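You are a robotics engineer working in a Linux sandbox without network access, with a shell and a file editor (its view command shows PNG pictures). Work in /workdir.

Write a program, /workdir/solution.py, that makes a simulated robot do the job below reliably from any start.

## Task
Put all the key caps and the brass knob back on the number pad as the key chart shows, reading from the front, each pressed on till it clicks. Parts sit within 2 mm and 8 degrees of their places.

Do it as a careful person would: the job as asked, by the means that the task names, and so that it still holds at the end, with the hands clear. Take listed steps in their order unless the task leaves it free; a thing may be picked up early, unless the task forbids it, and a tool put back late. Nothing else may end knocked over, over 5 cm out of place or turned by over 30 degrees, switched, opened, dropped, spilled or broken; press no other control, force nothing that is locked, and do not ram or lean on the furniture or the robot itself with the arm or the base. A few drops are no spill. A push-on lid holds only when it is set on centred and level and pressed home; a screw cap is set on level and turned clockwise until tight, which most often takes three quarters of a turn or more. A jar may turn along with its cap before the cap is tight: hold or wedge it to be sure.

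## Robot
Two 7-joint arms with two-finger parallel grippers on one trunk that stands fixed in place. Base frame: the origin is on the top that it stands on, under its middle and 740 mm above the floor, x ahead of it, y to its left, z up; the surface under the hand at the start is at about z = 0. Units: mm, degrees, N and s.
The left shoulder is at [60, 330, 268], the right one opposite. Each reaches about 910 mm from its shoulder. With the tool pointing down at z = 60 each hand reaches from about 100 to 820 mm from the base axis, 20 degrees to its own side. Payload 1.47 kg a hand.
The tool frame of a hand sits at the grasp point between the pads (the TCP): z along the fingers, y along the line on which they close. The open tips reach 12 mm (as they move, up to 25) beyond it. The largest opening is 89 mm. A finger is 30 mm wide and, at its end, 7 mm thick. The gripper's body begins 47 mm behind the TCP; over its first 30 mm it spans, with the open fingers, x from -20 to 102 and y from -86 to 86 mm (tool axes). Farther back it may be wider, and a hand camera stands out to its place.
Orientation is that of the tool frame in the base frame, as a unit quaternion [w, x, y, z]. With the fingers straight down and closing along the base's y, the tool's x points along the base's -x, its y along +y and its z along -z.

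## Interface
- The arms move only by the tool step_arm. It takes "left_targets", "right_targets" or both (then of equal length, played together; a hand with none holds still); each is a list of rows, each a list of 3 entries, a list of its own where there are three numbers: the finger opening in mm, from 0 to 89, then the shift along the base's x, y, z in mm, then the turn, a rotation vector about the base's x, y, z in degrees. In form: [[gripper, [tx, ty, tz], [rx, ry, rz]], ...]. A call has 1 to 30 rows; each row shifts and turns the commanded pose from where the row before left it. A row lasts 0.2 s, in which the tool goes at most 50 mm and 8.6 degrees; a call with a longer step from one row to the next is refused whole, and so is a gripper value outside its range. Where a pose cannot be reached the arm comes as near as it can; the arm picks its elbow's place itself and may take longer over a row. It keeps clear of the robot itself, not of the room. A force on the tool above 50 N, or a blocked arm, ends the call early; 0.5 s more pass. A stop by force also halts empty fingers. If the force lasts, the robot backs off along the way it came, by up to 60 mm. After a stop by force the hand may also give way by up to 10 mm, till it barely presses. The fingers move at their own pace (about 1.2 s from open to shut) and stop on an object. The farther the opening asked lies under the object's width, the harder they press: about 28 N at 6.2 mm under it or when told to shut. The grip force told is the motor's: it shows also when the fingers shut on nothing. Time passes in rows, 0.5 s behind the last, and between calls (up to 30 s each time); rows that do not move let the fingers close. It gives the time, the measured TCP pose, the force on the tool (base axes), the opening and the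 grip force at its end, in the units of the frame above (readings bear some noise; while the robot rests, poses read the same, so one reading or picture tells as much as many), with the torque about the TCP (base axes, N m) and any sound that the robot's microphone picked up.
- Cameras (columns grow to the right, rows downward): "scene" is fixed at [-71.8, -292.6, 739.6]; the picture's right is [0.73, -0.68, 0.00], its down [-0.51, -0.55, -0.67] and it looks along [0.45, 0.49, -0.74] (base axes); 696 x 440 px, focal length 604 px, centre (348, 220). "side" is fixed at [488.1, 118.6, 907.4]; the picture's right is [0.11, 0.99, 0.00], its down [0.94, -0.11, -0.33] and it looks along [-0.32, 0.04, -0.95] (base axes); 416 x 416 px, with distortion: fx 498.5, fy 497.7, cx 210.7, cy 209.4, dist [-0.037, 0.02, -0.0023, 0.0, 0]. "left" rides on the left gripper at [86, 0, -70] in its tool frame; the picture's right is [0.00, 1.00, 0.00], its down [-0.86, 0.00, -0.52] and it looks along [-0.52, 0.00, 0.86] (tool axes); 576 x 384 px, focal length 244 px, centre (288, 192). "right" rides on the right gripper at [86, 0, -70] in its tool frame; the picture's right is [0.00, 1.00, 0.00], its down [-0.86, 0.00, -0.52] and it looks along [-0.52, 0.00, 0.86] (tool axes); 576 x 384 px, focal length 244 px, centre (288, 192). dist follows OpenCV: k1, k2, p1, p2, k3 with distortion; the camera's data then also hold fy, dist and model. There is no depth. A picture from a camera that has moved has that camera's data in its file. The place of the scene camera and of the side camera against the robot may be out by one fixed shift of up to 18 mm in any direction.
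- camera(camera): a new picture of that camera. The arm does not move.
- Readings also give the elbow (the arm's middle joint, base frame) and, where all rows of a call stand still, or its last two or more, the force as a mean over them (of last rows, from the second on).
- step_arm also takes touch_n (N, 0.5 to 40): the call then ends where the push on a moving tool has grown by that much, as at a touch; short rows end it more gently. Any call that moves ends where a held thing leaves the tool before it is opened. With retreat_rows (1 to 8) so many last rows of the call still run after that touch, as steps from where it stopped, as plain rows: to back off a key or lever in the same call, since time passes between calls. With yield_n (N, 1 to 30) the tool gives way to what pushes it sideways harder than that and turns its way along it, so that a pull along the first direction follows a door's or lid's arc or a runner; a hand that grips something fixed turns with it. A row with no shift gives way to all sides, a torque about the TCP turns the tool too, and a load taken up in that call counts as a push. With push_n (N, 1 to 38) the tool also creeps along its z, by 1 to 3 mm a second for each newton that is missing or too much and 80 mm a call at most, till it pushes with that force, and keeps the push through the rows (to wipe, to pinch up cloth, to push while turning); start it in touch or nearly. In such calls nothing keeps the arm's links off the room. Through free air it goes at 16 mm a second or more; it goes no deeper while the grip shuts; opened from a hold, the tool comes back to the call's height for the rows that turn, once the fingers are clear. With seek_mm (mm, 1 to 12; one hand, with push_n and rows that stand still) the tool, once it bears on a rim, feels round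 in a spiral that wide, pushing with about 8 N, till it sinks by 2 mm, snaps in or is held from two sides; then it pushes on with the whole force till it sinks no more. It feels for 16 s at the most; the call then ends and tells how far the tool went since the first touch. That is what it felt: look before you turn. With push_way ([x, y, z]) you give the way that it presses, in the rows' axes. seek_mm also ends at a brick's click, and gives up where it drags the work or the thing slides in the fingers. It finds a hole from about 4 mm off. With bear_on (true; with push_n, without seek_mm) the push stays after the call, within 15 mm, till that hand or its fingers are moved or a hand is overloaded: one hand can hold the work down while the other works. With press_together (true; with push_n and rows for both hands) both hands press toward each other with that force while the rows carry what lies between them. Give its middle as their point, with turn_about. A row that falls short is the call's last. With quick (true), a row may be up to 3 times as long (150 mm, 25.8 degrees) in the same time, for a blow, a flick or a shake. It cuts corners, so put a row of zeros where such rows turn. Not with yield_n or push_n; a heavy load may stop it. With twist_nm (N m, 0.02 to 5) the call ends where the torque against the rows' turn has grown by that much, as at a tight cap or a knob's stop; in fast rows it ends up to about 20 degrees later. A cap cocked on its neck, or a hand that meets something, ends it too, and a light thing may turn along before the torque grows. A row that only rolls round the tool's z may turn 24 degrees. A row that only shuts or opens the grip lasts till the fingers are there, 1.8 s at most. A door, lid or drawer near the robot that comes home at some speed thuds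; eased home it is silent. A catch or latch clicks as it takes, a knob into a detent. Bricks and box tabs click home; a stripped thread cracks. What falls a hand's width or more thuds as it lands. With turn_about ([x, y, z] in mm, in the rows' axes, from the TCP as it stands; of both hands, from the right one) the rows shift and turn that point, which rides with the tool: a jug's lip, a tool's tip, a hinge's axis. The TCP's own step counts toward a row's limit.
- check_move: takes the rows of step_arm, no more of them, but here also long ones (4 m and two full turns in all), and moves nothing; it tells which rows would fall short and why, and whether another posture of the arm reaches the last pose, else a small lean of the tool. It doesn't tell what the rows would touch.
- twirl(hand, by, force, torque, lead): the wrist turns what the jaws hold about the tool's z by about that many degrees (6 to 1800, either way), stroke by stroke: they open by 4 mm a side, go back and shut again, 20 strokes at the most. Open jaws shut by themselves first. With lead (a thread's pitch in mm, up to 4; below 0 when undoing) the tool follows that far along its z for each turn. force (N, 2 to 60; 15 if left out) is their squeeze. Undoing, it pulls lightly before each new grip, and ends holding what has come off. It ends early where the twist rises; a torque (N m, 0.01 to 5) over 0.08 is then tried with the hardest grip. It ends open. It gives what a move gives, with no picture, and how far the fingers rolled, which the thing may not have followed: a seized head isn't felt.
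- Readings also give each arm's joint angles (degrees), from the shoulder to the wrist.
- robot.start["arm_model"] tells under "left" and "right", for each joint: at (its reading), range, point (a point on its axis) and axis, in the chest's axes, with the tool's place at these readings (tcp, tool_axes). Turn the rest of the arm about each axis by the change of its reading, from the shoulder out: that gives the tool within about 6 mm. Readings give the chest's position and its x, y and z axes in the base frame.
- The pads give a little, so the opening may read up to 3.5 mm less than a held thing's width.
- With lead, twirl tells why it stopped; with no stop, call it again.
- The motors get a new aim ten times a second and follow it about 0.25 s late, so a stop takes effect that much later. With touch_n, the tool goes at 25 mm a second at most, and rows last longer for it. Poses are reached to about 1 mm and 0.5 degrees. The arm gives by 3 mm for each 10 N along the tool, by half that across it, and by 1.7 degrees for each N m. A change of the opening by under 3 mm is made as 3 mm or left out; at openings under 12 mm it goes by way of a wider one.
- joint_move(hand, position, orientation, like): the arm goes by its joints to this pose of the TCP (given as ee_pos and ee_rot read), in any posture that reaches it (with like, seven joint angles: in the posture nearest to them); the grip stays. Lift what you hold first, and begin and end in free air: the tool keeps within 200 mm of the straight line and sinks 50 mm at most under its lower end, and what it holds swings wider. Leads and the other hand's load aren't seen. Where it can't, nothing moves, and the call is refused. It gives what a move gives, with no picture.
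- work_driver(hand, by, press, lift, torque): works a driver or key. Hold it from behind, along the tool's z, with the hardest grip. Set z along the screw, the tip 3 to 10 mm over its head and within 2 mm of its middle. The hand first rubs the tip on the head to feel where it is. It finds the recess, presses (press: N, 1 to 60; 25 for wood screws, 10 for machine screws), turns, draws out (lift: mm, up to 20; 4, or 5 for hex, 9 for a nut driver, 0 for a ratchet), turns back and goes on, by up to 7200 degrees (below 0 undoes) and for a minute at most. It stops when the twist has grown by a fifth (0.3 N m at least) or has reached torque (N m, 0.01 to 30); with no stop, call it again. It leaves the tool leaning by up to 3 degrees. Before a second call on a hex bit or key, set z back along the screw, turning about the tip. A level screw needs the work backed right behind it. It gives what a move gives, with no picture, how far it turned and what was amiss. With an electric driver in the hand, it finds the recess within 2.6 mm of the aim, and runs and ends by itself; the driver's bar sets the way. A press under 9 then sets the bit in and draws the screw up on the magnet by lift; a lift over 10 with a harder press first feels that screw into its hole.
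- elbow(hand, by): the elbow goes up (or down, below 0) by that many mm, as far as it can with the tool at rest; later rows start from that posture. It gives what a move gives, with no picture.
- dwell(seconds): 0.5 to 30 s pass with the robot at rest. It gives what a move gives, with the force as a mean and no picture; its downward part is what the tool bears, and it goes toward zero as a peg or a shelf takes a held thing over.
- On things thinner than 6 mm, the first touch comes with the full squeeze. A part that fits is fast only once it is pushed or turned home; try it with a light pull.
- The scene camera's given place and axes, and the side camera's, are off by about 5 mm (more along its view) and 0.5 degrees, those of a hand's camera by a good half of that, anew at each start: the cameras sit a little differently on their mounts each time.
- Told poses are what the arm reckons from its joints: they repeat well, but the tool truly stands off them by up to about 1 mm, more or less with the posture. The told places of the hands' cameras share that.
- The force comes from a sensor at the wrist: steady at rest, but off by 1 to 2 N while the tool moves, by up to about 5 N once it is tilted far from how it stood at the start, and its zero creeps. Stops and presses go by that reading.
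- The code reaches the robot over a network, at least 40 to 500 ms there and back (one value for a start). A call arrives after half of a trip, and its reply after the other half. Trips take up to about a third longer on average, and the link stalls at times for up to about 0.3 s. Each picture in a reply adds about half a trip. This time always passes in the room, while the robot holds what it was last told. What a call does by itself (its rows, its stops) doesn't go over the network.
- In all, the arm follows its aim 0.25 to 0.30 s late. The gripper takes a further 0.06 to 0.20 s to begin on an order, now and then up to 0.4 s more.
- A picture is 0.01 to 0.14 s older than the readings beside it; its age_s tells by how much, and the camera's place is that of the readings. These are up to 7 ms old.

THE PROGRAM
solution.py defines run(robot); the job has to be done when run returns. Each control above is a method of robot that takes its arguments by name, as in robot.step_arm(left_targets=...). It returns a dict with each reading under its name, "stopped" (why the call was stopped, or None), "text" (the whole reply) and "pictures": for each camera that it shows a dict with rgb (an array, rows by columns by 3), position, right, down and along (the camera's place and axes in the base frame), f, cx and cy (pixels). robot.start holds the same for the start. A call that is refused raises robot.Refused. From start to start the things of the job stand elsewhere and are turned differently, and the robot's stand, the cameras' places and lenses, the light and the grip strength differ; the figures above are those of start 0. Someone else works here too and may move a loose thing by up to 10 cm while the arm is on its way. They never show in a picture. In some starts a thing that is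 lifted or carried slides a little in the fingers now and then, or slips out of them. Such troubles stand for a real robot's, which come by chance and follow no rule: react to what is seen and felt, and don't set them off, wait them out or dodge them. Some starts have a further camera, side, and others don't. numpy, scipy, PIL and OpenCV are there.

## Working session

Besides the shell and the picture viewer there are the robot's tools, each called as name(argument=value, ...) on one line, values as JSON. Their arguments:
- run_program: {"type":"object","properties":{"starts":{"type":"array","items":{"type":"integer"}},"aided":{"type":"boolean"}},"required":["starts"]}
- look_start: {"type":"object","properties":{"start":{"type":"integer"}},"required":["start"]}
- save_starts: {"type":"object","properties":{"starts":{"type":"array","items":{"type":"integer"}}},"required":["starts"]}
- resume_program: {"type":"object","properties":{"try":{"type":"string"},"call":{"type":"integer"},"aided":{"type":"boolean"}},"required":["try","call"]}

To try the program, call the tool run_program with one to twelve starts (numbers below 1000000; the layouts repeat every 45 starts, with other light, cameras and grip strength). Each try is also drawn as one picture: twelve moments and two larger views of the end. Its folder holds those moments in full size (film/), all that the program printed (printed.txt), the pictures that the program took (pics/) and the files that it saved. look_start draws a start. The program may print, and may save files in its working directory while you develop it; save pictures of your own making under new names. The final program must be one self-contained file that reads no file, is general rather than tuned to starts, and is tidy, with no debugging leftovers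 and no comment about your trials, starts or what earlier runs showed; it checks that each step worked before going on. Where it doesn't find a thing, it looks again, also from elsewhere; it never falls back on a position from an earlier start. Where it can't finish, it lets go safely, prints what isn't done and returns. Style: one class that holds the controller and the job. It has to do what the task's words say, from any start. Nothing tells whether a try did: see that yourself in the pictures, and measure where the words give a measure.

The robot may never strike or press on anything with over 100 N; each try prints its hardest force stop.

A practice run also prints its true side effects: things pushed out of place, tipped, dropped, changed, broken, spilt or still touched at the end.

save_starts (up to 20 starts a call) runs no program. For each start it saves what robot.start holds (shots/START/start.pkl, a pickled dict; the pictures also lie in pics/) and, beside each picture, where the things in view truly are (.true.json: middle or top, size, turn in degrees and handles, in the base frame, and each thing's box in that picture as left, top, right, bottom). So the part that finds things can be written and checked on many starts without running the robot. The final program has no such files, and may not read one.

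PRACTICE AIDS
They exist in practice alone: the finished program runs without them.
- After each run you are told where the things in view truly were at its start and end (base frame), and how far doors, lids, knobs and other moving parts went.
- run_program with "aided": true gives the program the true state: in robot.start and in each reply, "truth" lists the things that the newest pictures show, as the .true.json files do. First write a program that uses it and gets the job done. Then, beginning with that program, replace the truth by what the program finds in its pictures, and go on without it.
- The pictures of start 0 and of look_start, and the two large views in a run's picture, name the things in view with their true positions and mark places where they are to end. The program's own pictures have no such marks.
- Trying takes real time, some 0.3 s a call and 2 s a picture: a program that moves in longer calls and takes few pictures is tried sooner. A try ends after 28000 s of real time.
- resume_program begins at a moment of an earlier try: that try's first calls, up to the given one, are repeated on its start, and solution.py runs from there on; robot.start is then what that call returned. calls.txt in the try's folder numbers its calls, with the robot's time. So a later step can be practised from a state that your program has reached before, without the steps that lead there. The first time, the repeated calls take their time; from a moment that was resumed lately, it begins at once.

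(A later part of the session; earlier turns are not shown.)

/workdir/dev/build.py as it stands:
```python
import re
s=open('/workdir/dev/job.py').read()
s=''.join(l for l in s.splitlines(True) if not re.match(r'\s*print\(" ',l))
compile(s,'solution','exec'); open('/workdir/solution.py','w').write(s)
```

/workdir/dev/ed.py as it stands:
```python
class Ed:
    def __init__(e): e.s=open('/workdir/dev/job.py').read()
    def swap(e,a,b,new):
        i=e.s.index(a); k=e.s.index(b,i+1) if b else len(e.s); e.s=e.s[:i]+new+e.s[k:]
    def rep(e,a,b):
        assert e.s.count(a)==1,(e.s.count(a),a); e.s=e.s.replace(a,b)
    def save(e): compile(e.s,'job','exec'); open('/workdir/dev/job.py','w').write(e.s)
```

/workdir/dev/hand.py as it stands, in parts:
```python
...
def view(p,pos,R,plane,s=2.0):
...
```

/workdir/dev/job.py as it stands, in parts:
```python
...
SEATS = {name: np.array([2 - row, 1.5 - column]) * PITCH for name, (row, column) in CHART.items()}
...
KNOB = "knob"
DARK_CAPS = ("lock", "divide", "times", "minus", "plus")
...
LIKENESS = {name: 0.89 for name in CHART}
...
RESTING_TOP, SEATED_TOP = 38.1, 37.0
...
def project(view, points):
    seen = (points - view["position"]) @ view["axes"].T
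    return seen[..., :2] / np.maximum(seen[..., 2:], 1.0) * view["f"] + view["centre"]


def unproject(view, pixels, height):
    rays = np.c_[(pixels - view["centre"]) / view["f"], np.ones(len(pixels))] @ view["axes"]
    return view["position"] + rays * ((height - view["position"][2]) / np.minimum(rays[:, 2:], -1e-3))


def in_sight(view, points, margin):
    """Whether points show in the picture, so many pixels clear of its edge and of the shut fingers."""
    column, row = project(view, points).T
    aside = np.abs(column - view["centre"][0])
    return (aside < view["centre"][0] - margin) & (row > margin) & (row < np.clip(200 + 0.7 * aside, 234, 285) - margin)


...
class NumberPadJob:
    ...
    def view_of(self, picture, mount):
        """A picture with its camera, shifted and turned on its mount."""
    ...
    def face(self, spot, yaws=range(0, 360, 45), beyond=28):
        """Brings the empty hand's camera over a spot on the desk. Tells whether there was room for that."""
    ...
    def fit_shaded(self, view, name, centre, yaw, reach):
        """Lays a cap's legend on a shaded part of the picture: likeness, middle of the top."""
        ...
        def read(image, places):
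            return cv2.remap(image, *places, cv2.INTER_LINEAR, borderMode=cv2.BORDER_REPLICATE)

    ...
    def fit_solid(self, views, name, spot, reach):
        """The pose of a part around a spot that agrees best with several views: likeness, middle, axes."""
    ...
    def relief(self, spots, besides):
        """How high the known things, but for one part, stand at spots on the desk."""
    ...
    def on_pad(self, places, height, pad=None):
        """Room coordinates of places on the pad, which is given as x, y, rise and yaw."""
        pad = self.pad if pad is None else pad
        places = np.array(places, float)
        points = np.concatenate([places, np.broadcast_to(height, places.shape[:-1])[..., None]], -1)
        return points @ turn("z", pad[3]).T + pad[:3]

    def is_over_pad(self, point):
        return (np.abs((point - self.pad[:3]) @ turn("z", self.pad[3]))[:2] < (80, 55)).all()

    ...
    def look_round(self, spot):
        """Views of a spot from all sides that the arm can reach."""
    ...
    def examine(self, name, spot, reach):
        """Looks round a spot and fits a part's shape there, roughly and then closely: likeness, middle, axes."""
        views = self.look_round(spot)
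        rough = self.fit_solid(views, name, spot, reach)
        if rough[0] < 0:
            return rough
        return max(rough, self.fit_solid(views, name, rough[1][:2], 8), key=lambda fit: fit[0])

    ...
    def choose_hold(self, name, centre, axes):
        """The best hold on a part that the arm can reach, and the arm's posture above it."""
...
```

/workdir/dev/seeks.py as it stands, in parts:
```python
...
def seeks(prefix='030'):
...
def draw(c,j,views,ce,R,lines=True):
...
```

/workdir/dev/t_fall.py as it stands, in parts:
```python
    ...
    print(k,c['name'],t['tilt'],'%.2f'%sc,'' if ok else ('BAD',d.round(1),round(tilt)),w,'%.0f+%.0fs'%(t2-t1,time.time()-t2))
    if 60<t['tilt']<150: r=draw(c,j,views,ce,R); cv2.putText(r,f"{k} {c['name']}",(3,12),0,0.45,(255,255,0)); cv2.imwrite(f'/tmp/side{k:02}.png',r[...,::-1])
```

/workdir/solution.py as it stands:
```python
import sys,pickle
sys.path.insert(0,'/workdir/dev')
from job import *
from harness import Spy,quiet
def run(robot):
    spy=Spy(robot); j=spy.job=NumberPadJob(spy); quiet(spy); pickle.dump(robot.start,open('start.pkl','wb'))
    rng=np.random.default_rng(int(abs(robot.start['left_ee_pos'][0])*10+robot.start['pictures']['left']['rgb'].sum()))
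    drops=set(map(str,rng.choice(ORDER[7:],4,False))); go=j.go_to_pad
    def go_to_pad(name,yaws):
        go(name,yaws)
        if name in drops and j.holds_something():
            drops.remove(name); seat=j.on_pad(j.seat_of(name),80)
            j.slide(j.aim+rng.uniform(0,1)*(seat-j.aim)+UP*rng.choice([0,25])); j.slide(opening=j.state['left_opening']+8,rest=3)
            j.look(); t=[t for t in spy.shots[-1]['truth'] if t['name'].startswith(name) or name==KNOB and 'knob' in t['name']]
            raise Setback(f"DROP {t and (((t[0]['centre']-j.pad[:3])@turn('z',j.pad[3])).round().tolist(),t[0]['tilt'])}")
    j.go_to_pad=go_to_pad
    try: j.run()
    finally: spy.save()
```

View /tmp/b.png

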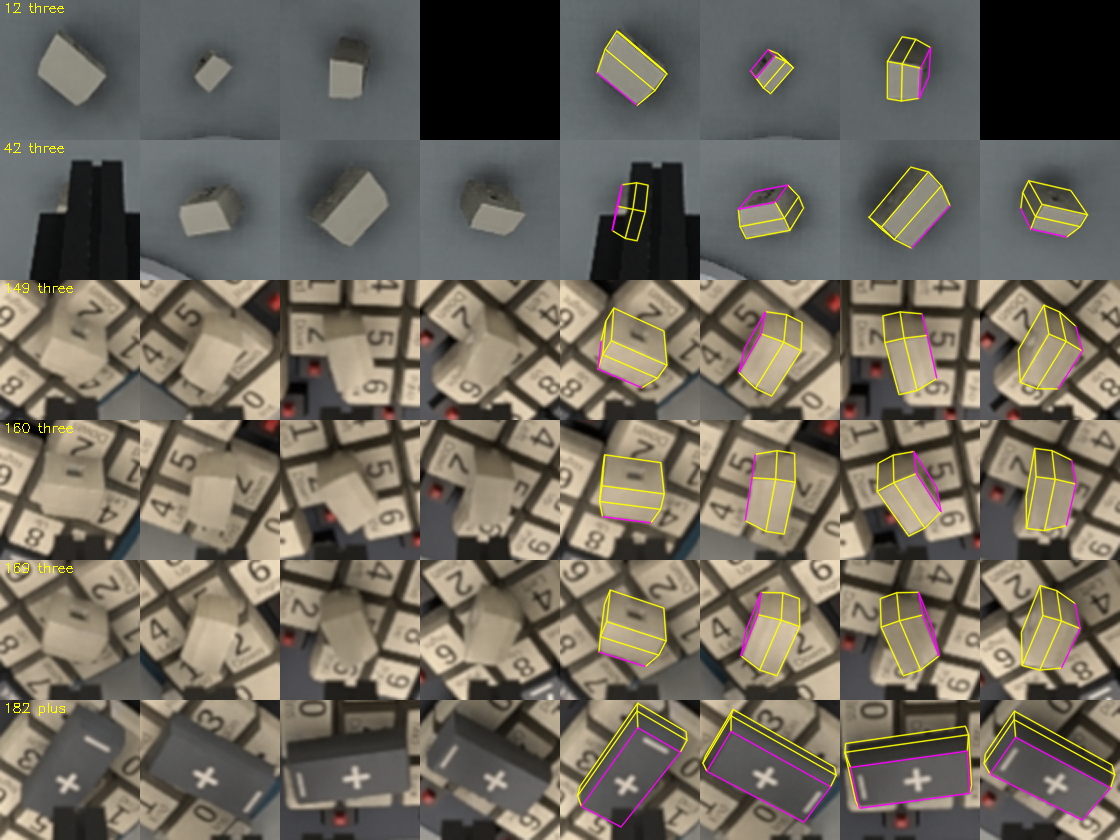

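View /tmp/a.png

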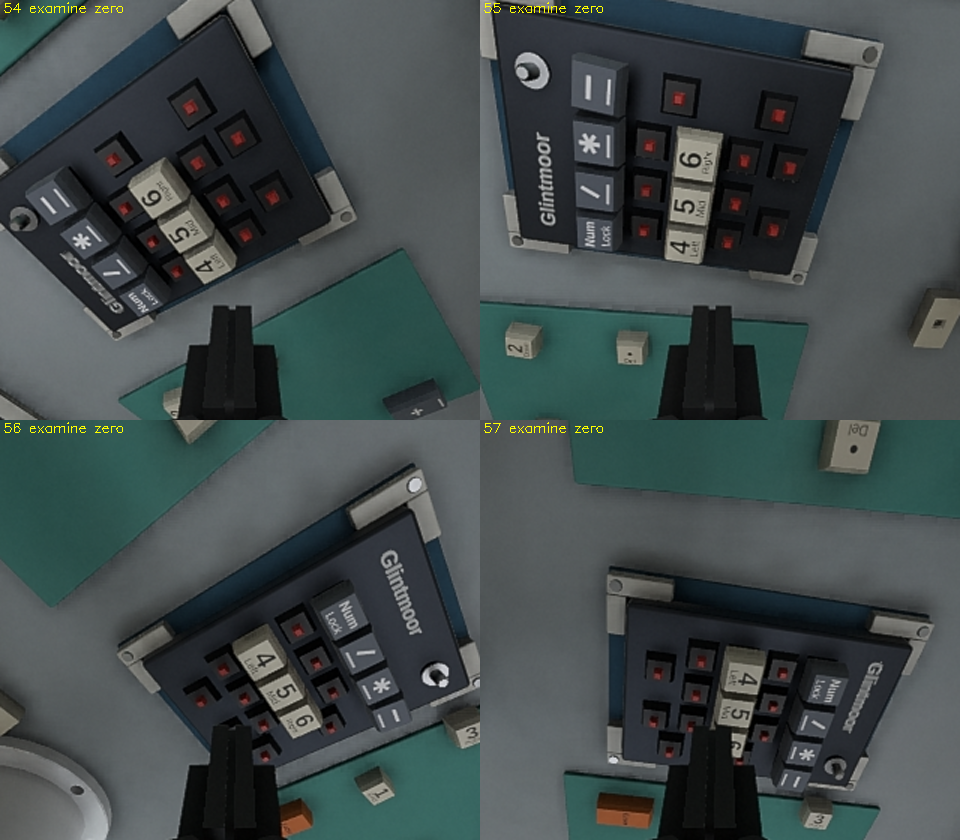

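```bash
cd /workdir/dev; sed -n 159,210p job.py; sed -n 611,660p job.py; cat t_all2.py
```

```text
def project(view, points):
    seen = (points - view["position"]) @ view["axes"].T
    return seen[..., :2] / np.maximum(seen[..., 2:], 1.0) * view["f"] + view["centre"]


def unproject(view, pixels, height):
    rays = np.c_[(pixels - view["centre"]) / view["f"], np.ones(len(pixels))] @ view["axes"]
    return view["position"] + rays * ((height - view["position"][2]) / np.minimum(rays[:, 2:], -1e-3))


def in_sight(view, points, margin):
    """Whether points show in the picture, so many pixels clear of its edge and of the shut fingers."""
    column, row = project(view, points).T
    aside = np.abs(column - view["centre"][0])
    return (aside < view["centre"][0] - margin) & (row > margin) & (row < np.clip(200 + 0.7 * aside, 234, 285) - margin)


def sample(view, image, points):
    """The image's values at a grid of points in the room; NaN outside the picture."""
    pixels = project(view, points).astype(np.float32) - 0.5
    return cv2.remap(image, pixels[..., 0], pixels[..., 1], cv2.INTER_LINEAR, borderValue=(np.nan,) * 3)


def top_view(view, image, centre, yaw, size, scale):
    """The level plane through centre as seen from above, with yaw pointing right; scale in pixels a mm."""
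    across, down = ((np.arange(round(mm * scale)) - (round(mm * scale) - 1) / 2) / scale for mm in size)
    right, up = np.r_[heading(yaw), 0], np.r_[heading(yaw + 90), 0]
    return np.nan_to_num(sample(view, image, centre + across[:, None] * right - down[:, None, None] * up))


def has_colour(rgb, name):
    """Which pixels have the colour of a part."""
    low_hue, high_hue, palest, deepest = COLOURS[name]
    return cv2.inRange(cv2.cvtColor(rgb, cv2.COLOR_RGB2HSV), (low_hue, palest, 12.0), (high_hue, deepest, 999.0)) > 0


def correlate(image, pattern):
    return cv2.matchTemplate(image, pattern, cv2.TM_CCOEFF_NORMED)


def correlate_shaded(image, pattern):
    """Like correlate, but blind to shading that varies smoothly over the pattern."""
    image = np.log(image + 10)
    image -= image.mean()
    rows, columns = np.indices(pattern.shape) / len(pattern)
    shapes = [rows ** a * columns ** b for a in range(3) for b in range(3 - a)] + [pattern]
    basis, weights = np.linalg.qr(np.reshape(shapes, (7, -1)).T)
    basis = np.float32(basis * np.sign(np.diag(weights))).T
    *shading, shared = (cv2.matchTemplate(image, shape.reshape(pattern.shape), cv2.TM_CCORR) for shape in basis)
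    energy = cv2.matchTemplate(image ** 2, np.ones_like(pattern), cv2.TM_CCORR) - np.square(shading).sum(0)
    return shared / np.sqrt(np.maximum(energy, 0.1))


    def pattern(self, name, scale, blur, margin):
        """How a cap's top looks from above, with so many mm around it."""
        key = name, scale, blur, margin
        if key not in self.patterns:
            face, ink, around = SHADES[name]
            image = np.full((440, 440), around, np.float32)
            width, height = (round(5 * mm) for mm in TOPS[name])
            image[220 - height:220 + height, 220 - width:220 + width] = face
            legend = cv2.resize(self.legends[name], None, fx=4, fy=4, interpolation=cv2.INTER_CUBIC)
            image[220 - len(legend) // 2:220 + len(legend) // 2, 150:290] += legend * (ink - face)
            image = cv2.GaussianBlur(image, (0, 0), 10 * blur)
            size = [round((mm + 2 * margin) * scale) for mm in TOPS[name]]
            shrink = np.c_[np.eye(2), np.zeros(2)] * scale / 10
            shrink[:, 2] = (np.array(size) - 1) / 2 - 219.5 * scale / 10
            self.patterns[key] = cv2.warpAffine(image, shrink, size)
        return self.patterns[key]

    def match(self, view, image, pattern, scale, centre, yaw, reach, compare=correlate):
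        """The best place for a pattern within reach of centre: its likeness and the place."""
        size = (np.array(pattern.shape[::-1]) + 2 * round(reach * scale)) / scale
        scores = compare(top_view(view, image, centre, yaw, size, scale), pattern)
        row, column = np.unravel_index(scores.argmax(), scores.shape)
        right, down = np.array([summit(scores[row], column), summit(scores[:, column], row)]) - round(reach * scale)
        return scores.max(), centre + np.r_[right * heading(yaw) - down * heading(yaw + 90), 0] / scale

    def fit_cap(self, view, name, centre, yaw, reach=2.0, play=9):
        """Lays a cap's legend on the picture near a guess: likeness, middle of the top, yaw."""
        blur = max((0.25, 0.55, 0.9), key=lambda blur: self.match(
            view, view["grey"], self.pattern(name, 4, blur, -0.9), 4, centre, yaw, reach)[0])
        if play:
            rim = self.pattern(name, 4, blur, 0.8 if name in ("enter", "dot", "zero") else -0.4)
            yaws = yaw + np.arange(-play, play + 1, 3)
            scores = [self.match(view, view["grey"], rim, 4, centre, angle, reach)[0] for angle in yaws]
            yaw = yaws[0] + 3 * summit(scores, int(np.argmax(scores)))
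        if name == "enter":
            return (*self.fit_shaded(view, name, centre, yaw, reach), yaw)
        return (*self.match(view, view["grey"], self.pattern(name, 4, blur, -0.9), 4, centre, yaw, reach), yaw)

    def fit_shaded(self, view, name, centre, yaw, reach):
        """Lays a cap's legend on a shaded part of the picture: likeness, middle of the top."""
        patterns = [self.pattern(name, 4, blur, -0.9) for blur in (0.25, 0.55, 0.9)]
        if name in ("zero", "enter"):
            row, column = np.array(patterns[0].shape) // 2 - 26
            patterns = [pattern[row:row + 52, column:column + 52] for pattern in patterns]
        fits = (self.match(view, view["grey"], each, 4, centre, yaw, reach, correlate_shaded) for each in patterns)
        return max(fits, key=lambda fit: fit[0])

    def fit_knob(self, view, centre, reach):
        """Lays the far rim of the knob's top on the picture near a guess: likeness, middle of the top, yaw."""
import pickle,numpy as np
O=sorted(pickle.load(open('/tmp/all0.pkl','rb'))+pickle.load(open('/tmp/all1.pkl','rb')),key=lambda o:o['k'])
good=[];
for o in O:
    ok=o['t'] and o['p'] is not None and np.linalg.norm(o['p']-o['t']['centre'])<3 and abs(np.degrees(np.arccos(o['R'][2,2]))-o['t']['tilt'])<12
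    if ok: good.append((round(float(o['sc']),2),o['k'],o['name'],o['floor'],round(o['d'])))
    elif o['sc']>0.08 or (o['t'] and o['d']<100): print(o['k'],o['run'][4:],o['name'],'%.2f'%o['sc'],'true d',o['d'] and round(o['d']),o['t'] and o['t']['tilt'],'near',o['near'] and (round(o['near'][0]),o['near'][1][:5]),'floor',o['floor'],'off',round(o['off']),o['p'] is not None and round(o['p'][2]))
print(len(good),sorted(good)[:16])
```

```bash
cd /workdir/dev; cat > t_cov.py <<'E'
from seeks import *
import time
C=seeks('03[2-4]'); print(len(C)); rows=[]; t0=time.time()
for c in C[::2]:
    j=c['j']
    on=[t for t in c['T'].values() if t['centre'][2]>34 and j.is_over_pad(np.array(t['centre'],float))]
    for p in c['pics']:
        v=j.view_of(p,j.mount)
        for key in j.seated-{KNOB}:
            top=j.on_pad(SEATS[key],SEATED_TOP)
            if in_sight(v,top,24):
                s=j.fit_shaded(v,key,top,j.pad[3]-90,2)[0]-LIKENESS[key]
                d=top-v['position']; px=min([np.linalg.norm(unproject(v,project(v,np.array([t['centre']],float)),37)[0]-top) for t in on] or [99])
                rows.append((s,np.linalg.norm(d),px,key=='enter',key in DARK_CAPS))
R=np.array(rows); print(len(R),time.time()-t0)
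for a,b in((0,150),(150,180),(180,210),(210,250),(250,300),(300,999)):
    m=(R[:,1]>a)&(R[:,1]<=b)
    print(a,b,[ (int(mm.sum()),np.percentile(R[mm,0],[1,5,25,50,75,95]).round(2).tolist()) for mm in (m&(R[:,2]>30),m&(R[:,2]<10)) if mm.any()])
for a,b in((0,5),(5,10),(10,13),(13,16),(16,20),(20,30)):
    mm=(R[:,1]<210)&(R[:,2]>a)&(R[:,2]<=b); print('px',a,b,mm.sum(),np.percentile(R[mm,0],[5,25,50,75,95]).round(2))
E
python t_cov.py
```

```text
453
2679 37.27377915382385
0 150 [(452, [0.03, 0.05, 0.06, 0.08, 0.09, 0.13]), (5, [-0.75, -0.74, -0.67, -0.37, -0.37, -0.14])]
150 180 [(1036, [0.01, 0.04, 0.06, 0.07, 0.08, 0.12]), (42, [-0.76, -0.73, -0.62, -0.55, -0.46, -0.18])]
180 210 [(404, [0.02, 0.03, 0.05, 0.06, 0.08, 0.12]), (4, [-0.69, -0.68, -0.6, -0.54, -0.46, -0.34])]
210 250 [(283, [-0.01, 0.02, 0.04, 0.06, 0.08, 0.12]), (3, [-0.83, -0.82, -0.79, -0.76, -0.65, -0.56])]
250 300 [(33, [-0.36, -0.05, 0.02, 0.05, 0.07, 0.13])]
300 999 [(104, [-0.34, -0.24, -0.04, 0.01, 0.04, 0.12])]
px 0 5 15 [-0.76 -0.7  -0.66 -0.61 -0.51]
px 5 10 36 [-0.68 -0.58 -0.5  -0.38 -0.13]
px 10 13 26 [-0.64 -0.49 -0.37 -0.14 -0.03]
px 13 16 34 [-0.54 -0.3  -0.15 -0.08  0.03]
px 16 20 64 [-0.38 -0.05  0.05  0.06  0.1 ]
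px 20 30 174 [0.04 0.06 0.06 0.07 0.08]
```

```bash
cd /workdir/dev; cat > t_all.py <<'E'
from seeks import *
cv2.setNumThreads(1)
C=seeks('03[0-4]')
out=[]; seen=set()
for k,c in enumerate(C):
    key=(c['run'],c['name'],tuple((c['spot']/25).round()),c['t'] and tuple(np.round(np.array(c['t']['centre'])/4)))
    if key in seen or np.linalg.norm(c['spot']-c['j'].pad[:2])>150 or not c['j'].seated: continue
    seen.add(key)
    if len(seen)%2!=int(sys.argv[1]): continue
    j=c['j']; j.random=np.random.default_rng(k); views=[j.view_of(p,j.mount) for p in c['pics']]
    sc,p,R=j.fit_solid(views,c['name'],c['spot'],110); t=c['t']
    if sc>=0: sc,p,R=max((sc,p,R),j.fit_solid(views,c['name'],p[:2],8),key=lambda f:f[0])
    near=p is not None and min([(np.linalg.norm(p-u['centre']),n) for n,u in c['T'].items()] or [(99,'')])
    out.append(dict(k=k,run=c['run'],name=c['name'],sc=sc,p=p,R=R,t=t,d=t and np.linalg.norm(t['centre'][:2]-c['spot']),near=near,floor=p is not None and float(j.relief(p[:2],c['name'])),off=p is not None and np.linalg.norm(p[:2]-c['spot'])))
pickle.dump(out,open(f'/tmp/{sys.argv[2]}{sys.argv[1]}.pkl','wb'))
E
cat > t_all2.py <<'E'
import pickle,numpy as np,sys
def load(n): return {o['k']:o for i in (0,1) for o in pickle.load(open(f'/tmp/{n}{i}.pkl','rb'))}
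def ok(o): return bool(o['t'] and o['p'] is not None and np.linalg.norm(o['p']-o['t']['centre'])<3 and abs(np.degrees(np.arccos(o['R'][2,2]))-o['t']['tilt'])<12)
A,B=load(sys.argv[1]),load(sys.argv[2])
for n,O in zip(sys.argv[1:],(A,B)):
    e=lambda o:0.12 if o['name']=='knob' else 0.2
    K=[o for o in O.values() if o['name'] not in('zero','dot')]
    print(n,len(K),'good',sum(ok(o) and o['sc']>e(o) for o in K),'weak',sum(ok(o) and o['sc']<=e(o) for o in K),'false',sum(not ok(o) and o['sc']>e(o) for o in K),'weakfalse',sum(not ok(o) and e(o)-.08<o['sc']<=e(o) for o in K),'miss',sum(bool(not ok(o) and o['t'] and o['d']<100) for o in K))
f=lambda o:'%s %.2f z%s'%('ok' if ok(o) else '--',o['sc'],o['p'] is not None and round(o['p'][2]))
for k in sorted(B):
    a,b=A[k],B[k]
    if (not ok(b) and (b['sc']>0.12 or b['t'] and b['d']<100)) or ok(b) and b['sc']<0.22: print(k,b['run'][:3],b['run'][9:],b['name'],f(a),'|',f(b),b['t'] and (round(b['d']),b['t']['centre'][2],b['t']['tilt']),b['near'] and round(b['near'][0]))
E
export OMP_NUM_THREADS=1 OPENBLAS_NUM_THREADS=1; time (python t_all.py 0 base & python t_all.py 1 base; wait)
```

```text
real	6m44.676s
user	6m26.557s
sys	0m7.640s
```

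```bash
cd /workdir/dev; python - <<'E'
from ed import Ed
e=Ed()
e.rep('''    def with_cues(self, view, name):
''','''    def seated_tops(self, view):
        """Marks in a view the tops of the seated caps: positive where they show, negative where they are covered."""
        marks = np.zeros_like(view["grey"])
        for name in self.seated - {KNOB}:
            top = self.on_pad(SEATS[name], SEATED_TOP)
            if in_sight(view, top, 24) and np.linalg.norm(top - view["position"]) < 260:
                excess = self.fit_shaded(view, name, top, self.pad[3] - 90, 2)[0] - LIKENESS[name]
                outline = np.int32(project(view, self.on_pad(SEATS[name] + 13 * SQUARE, SEATED_TOP)))
                cv2.fillConvexPoly(marks, outline, np.interp(excess, (-0.4, -0.1, 0), (-0.6, 0, 1)))
        return marks

    def with_cues(self, view, name):
''')
e.rep('''        return dict(view, edges=(2 * cv2.GaussianBlur(edges, (0, 0), 1.8), edges), foreign=foreign)
''','''        soft = 2 * cv2.GaussianBlur(edges, (0, 0), 1.8)
        return dict(view, edges=(soft, edges), foreign=foreign, tops=self.seated_tops(view))
''')
e.rep('''ring, foot = np.array([(1, 1), (-1, 1), (-1, -1), (1, -1)]) / 2, np.add''','''ring, foot = SQUARE, np.add''')
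e.rep('''CUBE_TURNS = Rot''','''SQUARE = np.array([(1, 1), (-1, 1), (-1, -1), (1, -1)]) / 2
CUBE_TURNS = Rot''')
e.rep('''        weights = np.maximum(aspect, 0) *''','''        faults += read(view["tops"], places) * (centres[:, 2:] + turns[:, 2] @ points.T > SEATED_TOP - 1)
        weights = np.maximum(aspect, 0) *''')
e.rep('''        floor = cv2.erode(self.relief(grid, name).reshape(span, span), np.ones((2, 2)))
''','''        floor = cv2.erode(cv2.dilate(self.relief(grid, name).reshape(span, span), np.ones((3, 3))), np.ones((4, 4)))
''')
e.rep('''            doubts[seen] += cv2.blur(view["foreign"], (13, 13))[row, column]
''','''            foreign, tops = (cv2.blur(view[cue], (13, 13))[row, column] for cue in ("foreign", "tops"))
            doubts[seen] += foreign + tops * (cells[seen, 2] > SEATED_TOP)
''')
e.save()
E
python lint.py; export OMP_NUM_THREADS=1 OPENBLAS_NUM_THREADS=1; time (python t_all.py 0 new & python t_all.py 1 new; wait); python t_all2.py base new
```

```text
undefined attrs set() unused {'run'}
undefined set() unused {'run', 'PITCH'}
lines 1546 long [989, 1094, 1240]bash:  7822 Killed                     python t_all.py 1 new

real	9m3.808s
user	7m11.188s
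sys	1m3.459s
Traceback (most recent call last):
  File "/workdir/dev/t_all2.py", line 4, in <module>
    A,B=load(sys.argv[1]),load(sys.argv[2])
        ~~~~^^^^^^^^^^^^^
  File "/workdir/dev/t_all2.py", line 2, in load
    def load(n): return {o['k']:o for i in (0,1) for o in pickle.load(open(f'/tmp/{n}{i}.pkl','rb'))}
                                                                      ~~~~^^^^^^^^^^^^^^^^^^^^^^^^^
FileNotFoundError: [Errno 2] No such file or directory: '/tmp/base0.pkl'
```

```bash
cd /workdir/dev; free -m; cat /sys/fs/cgroup/memory.max; ls /tmp/base* /tmp/new*; mkdir -p /tmp/cases; cat > mkcases.py <<'E'
from seeks import *
C=seeks('03[0-4]'); seen=set()
for k,c in enumerate(C):
    key=(c['run'],c['name'],tuple((c['spot']/25).round()),c['t'] and tuple(np.round(np.array(c['t']['centre'])/4)))
    if key in seen or np.linalg.norm(c['spot']-c['j'].pad[:2])>150 or not c['j'].seated: continue
    seen.add(key)
    c=dict(c,j={a:b for a,b in c['j'].__dict__.items() if a not in('robot','state','overview','patterns')})
    pickle.dump(c,open(f'/tmp/cases/{len(seen)%2}_{k}.pkl','wb'))
print(len(seen))
E
python mkcases.py
cat > t_all.py <<'E'
import sys,glob,pickle,importlib,numpy as np,cv2
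def case(f,mod='job'):
    job=importlib.import_module(mod)
    c=pickle.load(open(f,'rb')); j=job.NumberPadJob.__new__(job.NumberPadJob); j.__dict__.update(c['j'],patterns={}); c['j']=j
    c['k']=int(f.split('_')[1][:-4]); j.random=np.random.default_rng(c['k']); return c,j,[j.view_of(p,j.mount) for p in c['pics']]
if __name__=='__main__':
  cv2.setNumThreads(1); out=[]
  for f in glob.glob(f'/tmp/cases/{sys.argv[1]}_*'):
    c,j,views=case(f,*sys.argv[3:])
    sc,p,R=j.fit_solid(views,c['name'],c['spot'],110); t=c['t']
    if sc>=0: sc,p,R=max((sc,p,R),j.fit_solid(views,c['name'],p[:2],8),key=lambda f:f[0])
    near=p is not None and min([(np.linalg.norm(p-u['centre']),n) for n,u in c['T'].items()] or [(99,'')])
    out.append(dict(k=c['k'],run=c['run'],name=c['name'],sc=sc,p=p,R=R,t=t,d=t and np.linalg.norm(t['centre'][:2]-c['spot']),near=near,floor=p is not None and float(j.relief(p[:2],c['name'])),off=p is not None and np.linalg.norm(p[:2]-c['spot'])))
  pickle.dump(out,open(f'/tmp/{sys.argv[2]}{sys.argv[1]}.pkl','wb'))
E
export OMP_NUM_THREADS=1 OPENBLAS_NUM_THREADS=1; time (python t_all.py 0 base job_v7 & python t_all.py 1 new; wait); python t_all2.py base new
```

```text
               total        used        free      shared  buff/cache   available
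Mem:            3984         330        3570          13         309        3653
Swap:              0           0           0
/tmp/base1.pkl
/tmp/new0.pkl
364
base 321 good 235 weak 11 false 27 weakfalse 11 miss 11
new 321 good 248 weak 4 false 27 weakfalse 4 miss 6
10 030 0 divide ok 0.53 z34 | -- 0.31 z36 (27, 33.0, 89) 3
28 030 0 divide ok 0.19 z32 | ok 0.17 z33 (0, 33.0, 89) 0
60 030 10 lock ok 0.47 z5 | -- 0.25 z9 (78, 6.0, 0) 4
62 030 10 zero -- 0.62 z8 | -- 0.66 z9 None 47
63 030 10 zero -- 0.64 z8 | -- 0.64 z8 None 48
64 030 10 zero -- 0.63 z10 | -- 0.63 z10 None 34
65 030 10 zero -- 0.63 z10 | -- 0.63 z10 None 29
79 030 13 one -- 0.44 z6 | -- 0.45 z6 (130, 9.0, 93) 2
80 030 13 one -- 0.43 z6 | -- 0.43 z6 (129, 9.0, 93) 2
81 030 13 one -- 0.41 z12 | -- 0.41 z12 (123, 9.0, 93) 2
83 030 13 one ok 0.13 z10 | ok 0.13 z10 (102, 9.0, 93) 3
158 030 38 six -- 0.22 z9 | -- 0.22 z9 (115, 13.0, 93) 49
161 030 38 six -- 0.36 z8 | -- 0.36 z8 (130, 13.0, 93) 1
192 031 50 lock -- -0.09 z25 | ok 0.18 z28 (11, 29.0, 38) 1
254 032 112 plus -- 0.58 z10 | -- 0.58 z10 None 99
257 032 114 minus -- 0.49 z9 | -- 0.49 z9 None 99
258 032 114 zero -- 0.58 z9 | -- 0.58 z9 None 99
259 032 114 dot -- 0.50 z9 | -- 0.50 z9 None 99
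260 032 114 two -- 0.37 z7 | -- 0.37 z7 None 99
262 032 114 two -- 0.44 z12 | -- 0.44 z12 None 99
263 032 114 two -- 0.47 z9 | -- 0.46 z9 None 99
268 032 119 lock -- 0.42 z10 | -- 0.42 z9 None 99
270 032 119 plus -- 0.44 z9 | -- 0.44 z9 None 99
272 032 122 four -- 0.49 z9 | -- 0.49 z9 None 99
274 032 122 plus -- 0.55 z9 | -- 0.55 z9 None 99
281 032 124 plus -- 0.55 z9 | -- 0.55 z9 None 99
283 032 127 two -- 0.40 z13 | -- 0.40 z13 None 99
284 032 127 two -- 0.47 z9 | -- 0.47 z9 None 99
285 032 129 times -- 0.43 z9 | -- 0.43 z9 None 99
295 032 129 plus -- 0.59 z9 | -- 0.59 z9 None 99
300 032 130 four -- 0.53 z9 | -- 0.54 z9 None 99
302 032 130 plus -- 0.54 z8 | -- 0.55 z8 None 99
315 033 100 zero -- 0.60 z34 | -- 0.60 z34 None 31
316 033 100 zero -- 0.64 z9 | -- 0.64 z9 None 44
331 033 104 plus -- 0.19 z9 | -- 0.18 z8 (8, 31.0, 46) 41
342 033 106 dot -- 0.56 z31 | -- 0.56 z31 None 25
343 033 106 dot -- 0.47 z9 | -- 0.47 z9 None 48
365 033 110 three ok 0.26 z10 | -- -0.04 z19 (8, 10.0, 0) 126
385 033 90 zero -- 0.59 z35 | -- 0.58 z35 None 22
387 033 90 three -- 0.51 z6 | -- 0.51 z6 None 99
414 033 95 zero -- 0.50 z5 | -- 0.50 z6 None 93
416 033 95 zero -- 0.45 z12 | -- 0.45 z12 None 44
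417 033 95 zero -- 0.51 z8 | -- 0.51 z8 None 46
463 033 99 zero -- 0.58 z36 | -- 0.61 z36 None 20
464 033 99 zero -- 0.58 z9 | -- 0.58 z9 None 44
472 034 136 dot -- 0.50 z9 | -- 0.50 z9 None 66
526 034 139 zero -- 0.40 z27 | -- 0.40 z27 None 48
527 034 139 zero -- 0.58 z9 | -- 0.58 z9 None 43
536 034 142 dot -- 0.55 z9 | -- 0.55 z9 None 33
538 034 142 dot -- 0.29 z8 | -- 0.29 z8 None 35
539 034 142 dot -- 0.34 z8 | -- 0.34 z8 None 35
540 034 142 dot -- 0.45 z12 | -- 0.45 z12 None 46
562 034 147 zero -- 0.51 z6 | -- 0.51 z6 None 90
563 034 147 zero -- 0.49 z5 | -- 0.49 z6 None 90
566 034 147 zero -- 0.38 z8 | -- 0.38 z8 None 71
567 034 147 zero -- 0.58 z9 | -- 0.58 z9 None 43
568 034 147 dot -- 0.45 z27 | -- 0.45 z27 None 56
569 034 147 dot -- 0.44 z27 | -- 0.44 z27 None 56
570 034 147 dot -- 0.52 z9 | -- 0.52 z9 None 48
587 034 149 zero -- 0.51 z5 | -- 0.51 z5 None 109
588 034 149 zero -- 0.51 z5 | -- 0.51 z5 None 109
589 034 149 dot -- 0.55 z33 | -- 0.53 z33 None 21
590 034 149 dot -- 0.41 z12 | -- 0.41 z12 None 38
603 034 149 nine -- 0.12 z39 | -- 0.18 z13 (187, 10.0, 0) 85
605 034 149 enter -- -inf zFalse | -- -inf zFalse (7, 10.0, 0) False
615 034 156 three ok 0.18 z45 | -- 0.25 z47 (21, 46.0, 93) 3
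623 034 156 three -- 0.11 z44 | ok 0.13 z46 (124, 46.0, 93) 1
626 034 156 three -- 0.20 z42 | -- 0.39 z42 (117, 46.0, 93) 5
651 034 156 plus -- 0.17 z18 | -- 0.17 z9 (123, 43.0, 0) 33
654 034 156 plus -- 0.13 z29 | -- 0.17 z10 (157, 43.0, 0) 161
664 034 160 dot -- 0.36 z42 | -- 0.55 z42 None 12
665 034 160 dot -- 0.51 z9 | -- 0.51 z9 None 47
669 034 160 eight ok 0.22 z33 | ok 0.21 z33 (12, 33.0, 97) 0
681 034 166 zero -- 0.43 z5 | -- 0.44 z6 None 56
682 034 166 zero -- 0.45 z6 | -- 0.46 z6 None 56
690 034 166 one ok 0.18 z43 | -- 0.37 z48 (124, 43.0, 0) 11cat: /sys/fs/cgroup/memory.max: No such file or directory

real	8m39.123s
user	14m21.273s
sys	0m9.542s
```

```bash
cd /workdir/dev; cat > t_sk.py <<'E'
from seeks import *
from t_all import case
rows=[]
for k in sys.argv[1].split(','):
    c,j,views=case(glob.glob(f'/tmp/cases/?_{k}.pkl')[0]); ce=np.array(c['t']['centre'])
    S=[j.fit_solid(views,c['name'],c['spot'],110) for _ in range(3)]
    fo=[]
    for v in views:
        w=j.with_cues(v,c['name']); u=np.int32(project(v,ce)); fo.append(round(float(cv2.blur(w['foreign'],(13,13))[u[1],u[0]]),2) if in_sight(v,ce,16) else None)
    s2,p2,R2=j.fit_solid(views,c['name'],ce[:2],8)
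    print(k,c['name'],[(round(float(sc),2),p is not None and round(np.linalg.norm(p-ce))) for sc,p,R in S],'| local',round(s2,2),p2 is not None and ((p2-ce).round(1),round(np.degrees(np.arccos(R2[2,2])))),c['t']['tilt'],fo,j.relief(ce[:2],c['name']),c['name'] in j.loose)
    r=np.hstack([draw(c,j,views,ce,np.eye(3),False),draw(c,j,views,p2,R2) if p2 is not None else np.zeros((140,560,3),np.uint8)])
    cv2.putText(r,f"{k} {c['name']}",(3,12),0,0.45,(255,255,0)); rows.append(r)
cv2.imwrite('/tmp/a.png',np.vstack(rows)[...,::-1])
E
python t_sk.py 10,60,365,605,331,615
```

```text
10 divide [(0.31, 3), (0.37, 3), (0.3, 3)] | local 0.52 (array([0.2, 0.2, 0.2]), 87) 89 [0.0, -0.01, -0.05, None] 19.141360134997853 False
60 lock [(0.2, 5), (0.47, 1), (0.47, 1)] | local 0.47 (array([-0.3, -0.3, -0.8]), 1) 0 [0.0, None, None, 0.0] 0.0 True
365 three [(-0.04, 126), (-0.06, 133), (-0.06, 116)] | local 0.26 (array([ 0.4, -0.6, -0.5]), 0) 0 [0.39, 0.06, 0.32, 0.1] 4.0 True
605 enter [(-inf, False), (-inf, False), (-inf, False)] | local -inf False 0 [0.0] 4.0 True
331 plus [(0.18, 92), (0.19, 89), (0.19, 91)] | local 0.39 (array([-0.2, -0.2, -0.4]), 48) 46 [0.0, 0.0, 0.0, -0.06] 19.19136013499785 False
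615 three [(0.25, 3), (0.24, 3), (0.21, 2)] | local 0.25 (array([-2.6,  0.2,  1.2]), 115) 93 [0.0, 0.0, 0.0, 0.0] 36.94136013499785 False
```

View /tmp/a.png

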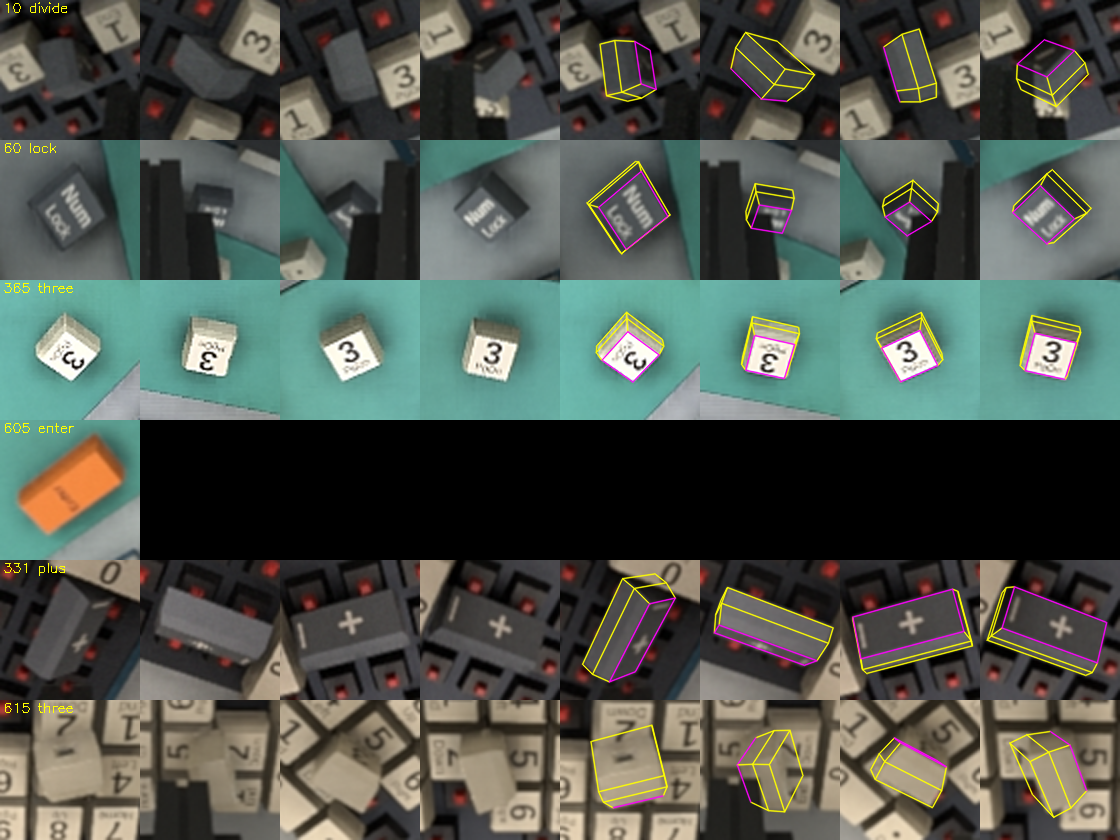

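```bash
cd /workdir/dev; python - <<'E'
from ed import Ed
e=Ed()
e.rep("(-0.6, 0, 1)","(-0.45, 0, 1)")
e.rep('''        """Views of a spot from all sides that the arm can reach."""
        views = []
        for yaw in self.random.uniform(0, 90) + np.arange(0, 360, 90):
            if self.face(spot, (yaw, yaw - 25, yaw + 25), beyond=8):
''','''        """Views of a spot from all sides; from nearer the pad where the arm has no room right over it."""
        views, inward = [], self.pad[:2] - spot
        stands = spot, spot + inward / max(1, np.linalg.norm(inward) / 65)
        for yaw in self.random.uniform(0, 90) + np.arange(0, 360, 90):
            if any(self.face(stand, (yaw, yaw - 25, yaw + 25), beyond=8) for stand in stands):
''')
e.rep('''    def examine(self, name, spot, reach):
        """Looks round a spot and fits a part's shape there, roughly and then closely: likeness, middle, axes."""
        views = self.look_round(spot)
        rough = self.fit_solid(views, name, spot, reach)
''','''    def examine(self, name, spot, *reaches):
        """Looks round a spot and fits a part's shape there, roughly and then closely: likeness, middle, axes."""
        views = self.look_round(spot)
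        rough = max((self.fit_solid(views, name, spot, reach) for reach in reaches), key=lambda fit: fit[0])
''')
e.rep("self.examine(name, spot, 110)","self.examine(name, spot, 24, 50, 110)")
e.rep("self.examine(name, centre[:2], 24)","self.examine(name, centre[:2], 10, 24)")
e.save()
E
python lint.py; sed -i "s/sc,p,R=j.fit_solid(views,c\['name'\],c\['spot'\],110); t=/sc,p,R=max((j.fit_solid(views,c['name'],c['spot'],r) for r in (24,50,110)),key=lambda f:f[0]); t=/" t_all.py
python - <<'E'
import sys; sys.path.insert(0,'/workdir/dev')
from seeks import *
C=seeks('034_start136'); c=C[12]; j=c['j']; views=[j.view_of(p,j.mount) for p in c['pics']]
s,p,R=j.fit_solid(views,'three',c['spot'],110); print(s,p); j.choose_hold('three',p,R)
c=C[0]; j=c['j']; views=[j.view_of(p,j.mount) for p in c['pics']]
for r in (24,50,110): print(j.fit_solid(views,'zero',c['spot'],r)[:2])
E
rm /tmp/cases/?_{25[4-9],2[6-9]?,30[0-4]}.pkl 2>/dev/null
export OMP_NUM_THREADS=1 OPENBLAS_NUM_THREADS=1; (python t_all.py 0 new2 & python t_all.py 1 new2; wait) > /tmp/new2.log 2>&1 &
```

```text
undefined attrs set() unused {'run'}
undefined set() unused {'PITCH', 'run'}
lines 1547 long [989, 1095, 1241]
0.35743033368775623 [105.41 232.28   8.07]
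   three hold [-198.  -20.  114.  230.   31.   26.   18.   45.] 2.47
(np.float64(-0.8994108108685495), array([262.43, 351.1 ,  38.91]))
(np.float64(-0.6394782872601021), array([263.49, 343.4 ,  36.03]))
(np.float64(-0.23300336218834228), array([343.11, 470.31,  18.01]))
```

```bash
cd /workdir/dev; for i in $(seq 56); do [ -f /tmp/new20.pkl -a -f /tmp/new21.pkl ] && break; sleep 10; done; ls /tmp/new2*
```

```text
/tmp/new2.log
```

```bash
cd /workdir/dev; for i in $(seq 56); do [ -f /tmp/new20.pkl -a -f /tmp/new21.pkl ] && break; sleep 10; done; python t_all2.py base new2 | grep -v " zero \| dot "; cat ends.py
```

```text
base 321 good 235 weak 11 false 27 weakfalse 11 miss 11
new2 304 good 252 weak 3 false 9 weakfalse 5 miss 2
28 030 0 divide ok 0.19 z32 | ok 0.17 z33 (0, 33.0, 89) 0
79 030 13 one -- 0.44 z6 | -- 0.44 z6 (130, 9.0, 93) 2
80 030 13 one -- 0.43 z6 | -- 0.43 z6 (129, 9.0, 93) 2
81 030 13 one -- 0.41 z12 | -- 0.41 z12 (123, 9.0, 93) 2
83 030 13 one ok 0.13 z10 | ok 0.13 z10 (102, 9.0, 93) 3
158 030 38 six -- 0.22 z9 | -- 0.22 z9 (115, 13.0, 93) 49
161 030 38 six -- 0.36 z8 | -- 0.36 z8 (130, 13.0, 93) 1
192 031 50 lock -- -0.09 z25 | ok 0.18 z28 (11, 29.0, 38) 1
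387 033 90 three -- 0.51 z6 | -- 0.51 z6 None 99
445 033 98 nine -- 0.05 z14 | -- 0.18 z15 (301, 13.0, 93) 6
603 034 149 nine -- 0.12 z39 | -- 0.16 z13 (187, 10.0, 0) 84
605 034 149 enter -- -inf zFalse | -- -inf zFalse (7, 10.0, 0) False
615 034 156 three ok 0.18 z45 | -- 0.20 z47 (21, 46.0, 93) 3
621 034 156 three ok 0.16 z45 | ok 0.22 z45 (39, 46.0, 93) 1
623 034 156 three -- 0.11 z44 | -- 0.16 z26 (124, 46.0, 93) 22
626 034 156 three -- 0.20 z42 | -- 0.34 z42 (117, 46.0, 93) 6
628 034 156 three ok 0.10 z45 | ok 0.21 z45 (24, 46.0, 93) 1
651 034 156 plus -- 0.17 z18 | -- 0.20 z17 (123, 43.0, 0) 32
654 034 156 plus -- 0.13 z29 | -- 0.14 z28 (157, 43.0, 0) 18
669 034 160 eight ok 0.22 z33 | ok 0.22 z33 (12, 33.0, 97) 1
690 034 166 one ok 0.18 z43 | -- 0.28 z48 (124, 43.0, 0) 11
import sys,glob,pickle,numpy as np
sys.path.insert(0,'/workdir/dev')
from job import *
for d in sorted(glob.glob(f'/workdir/runs/{sys.argv[1]}*')):
    S=pickle.load(open(d+'/shots.pkl','rb')); T={t['name']:t for s in S[-3:] for t in s['truth'] or []}
    P=np.array([T[n+' key cap']['centre'][:2] for n in SEATS if n+' key cap' in T]); Q=np.array([SEATS[n] for n in SEATS if n+' key cap' in T])
    p,q=(P-P.mean(0))@[1,1j],(Q-Q.mean(0))@[1,1j]; yaw=np.degrees(np.angle((p*q.conj()).sum())); res=np.abs(p-q*np.exp(1j*np.radians(yaw)))
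    print(d[-7:],'res',res.max().round(1),'z',np.median([t['centre'][2] for t in T.values()]),[(n[:5],t['centre'][2],t['tilt'],round(wrap(t['yaw']-yaw+90)) if 'cap' in n else '') for n,t in T.items() if t['centre'][2]>31.3 or t['tilt']>2 or 'cap' in n and abs(wrap(t['yaw']-yaw+90))>3])
```

```bash
cd /workdir; python dev/build.py; python dev/lint.py solution.py; grep -n "print(" solution.py; awk 'length>120' solution.py | wc -l; cp dev/job.py dev/job_v8.py
```

```text
undefined attrs set() unused {'run'}
undefined set() unused {'run', 'PITCH'}
lines 1534 long []
1433:            print(f"{name}: {setback}")
1482:                        print(f"{name}: {setback}")
1508:                print(f"Once more, since {setback}")
1519:            print(f"Stopped, since {setback}")
1523:            print(f"The hand could not withdraw, since {setback}")
1526:            print("Not put back:", ", ".join(missing))
1528:            print("Clicked, but not seen in place:", ", ".join(sorted(doubtful)))
1530:            print("All the key caps and the knob are on the pad, and each has clicked.")
0
```

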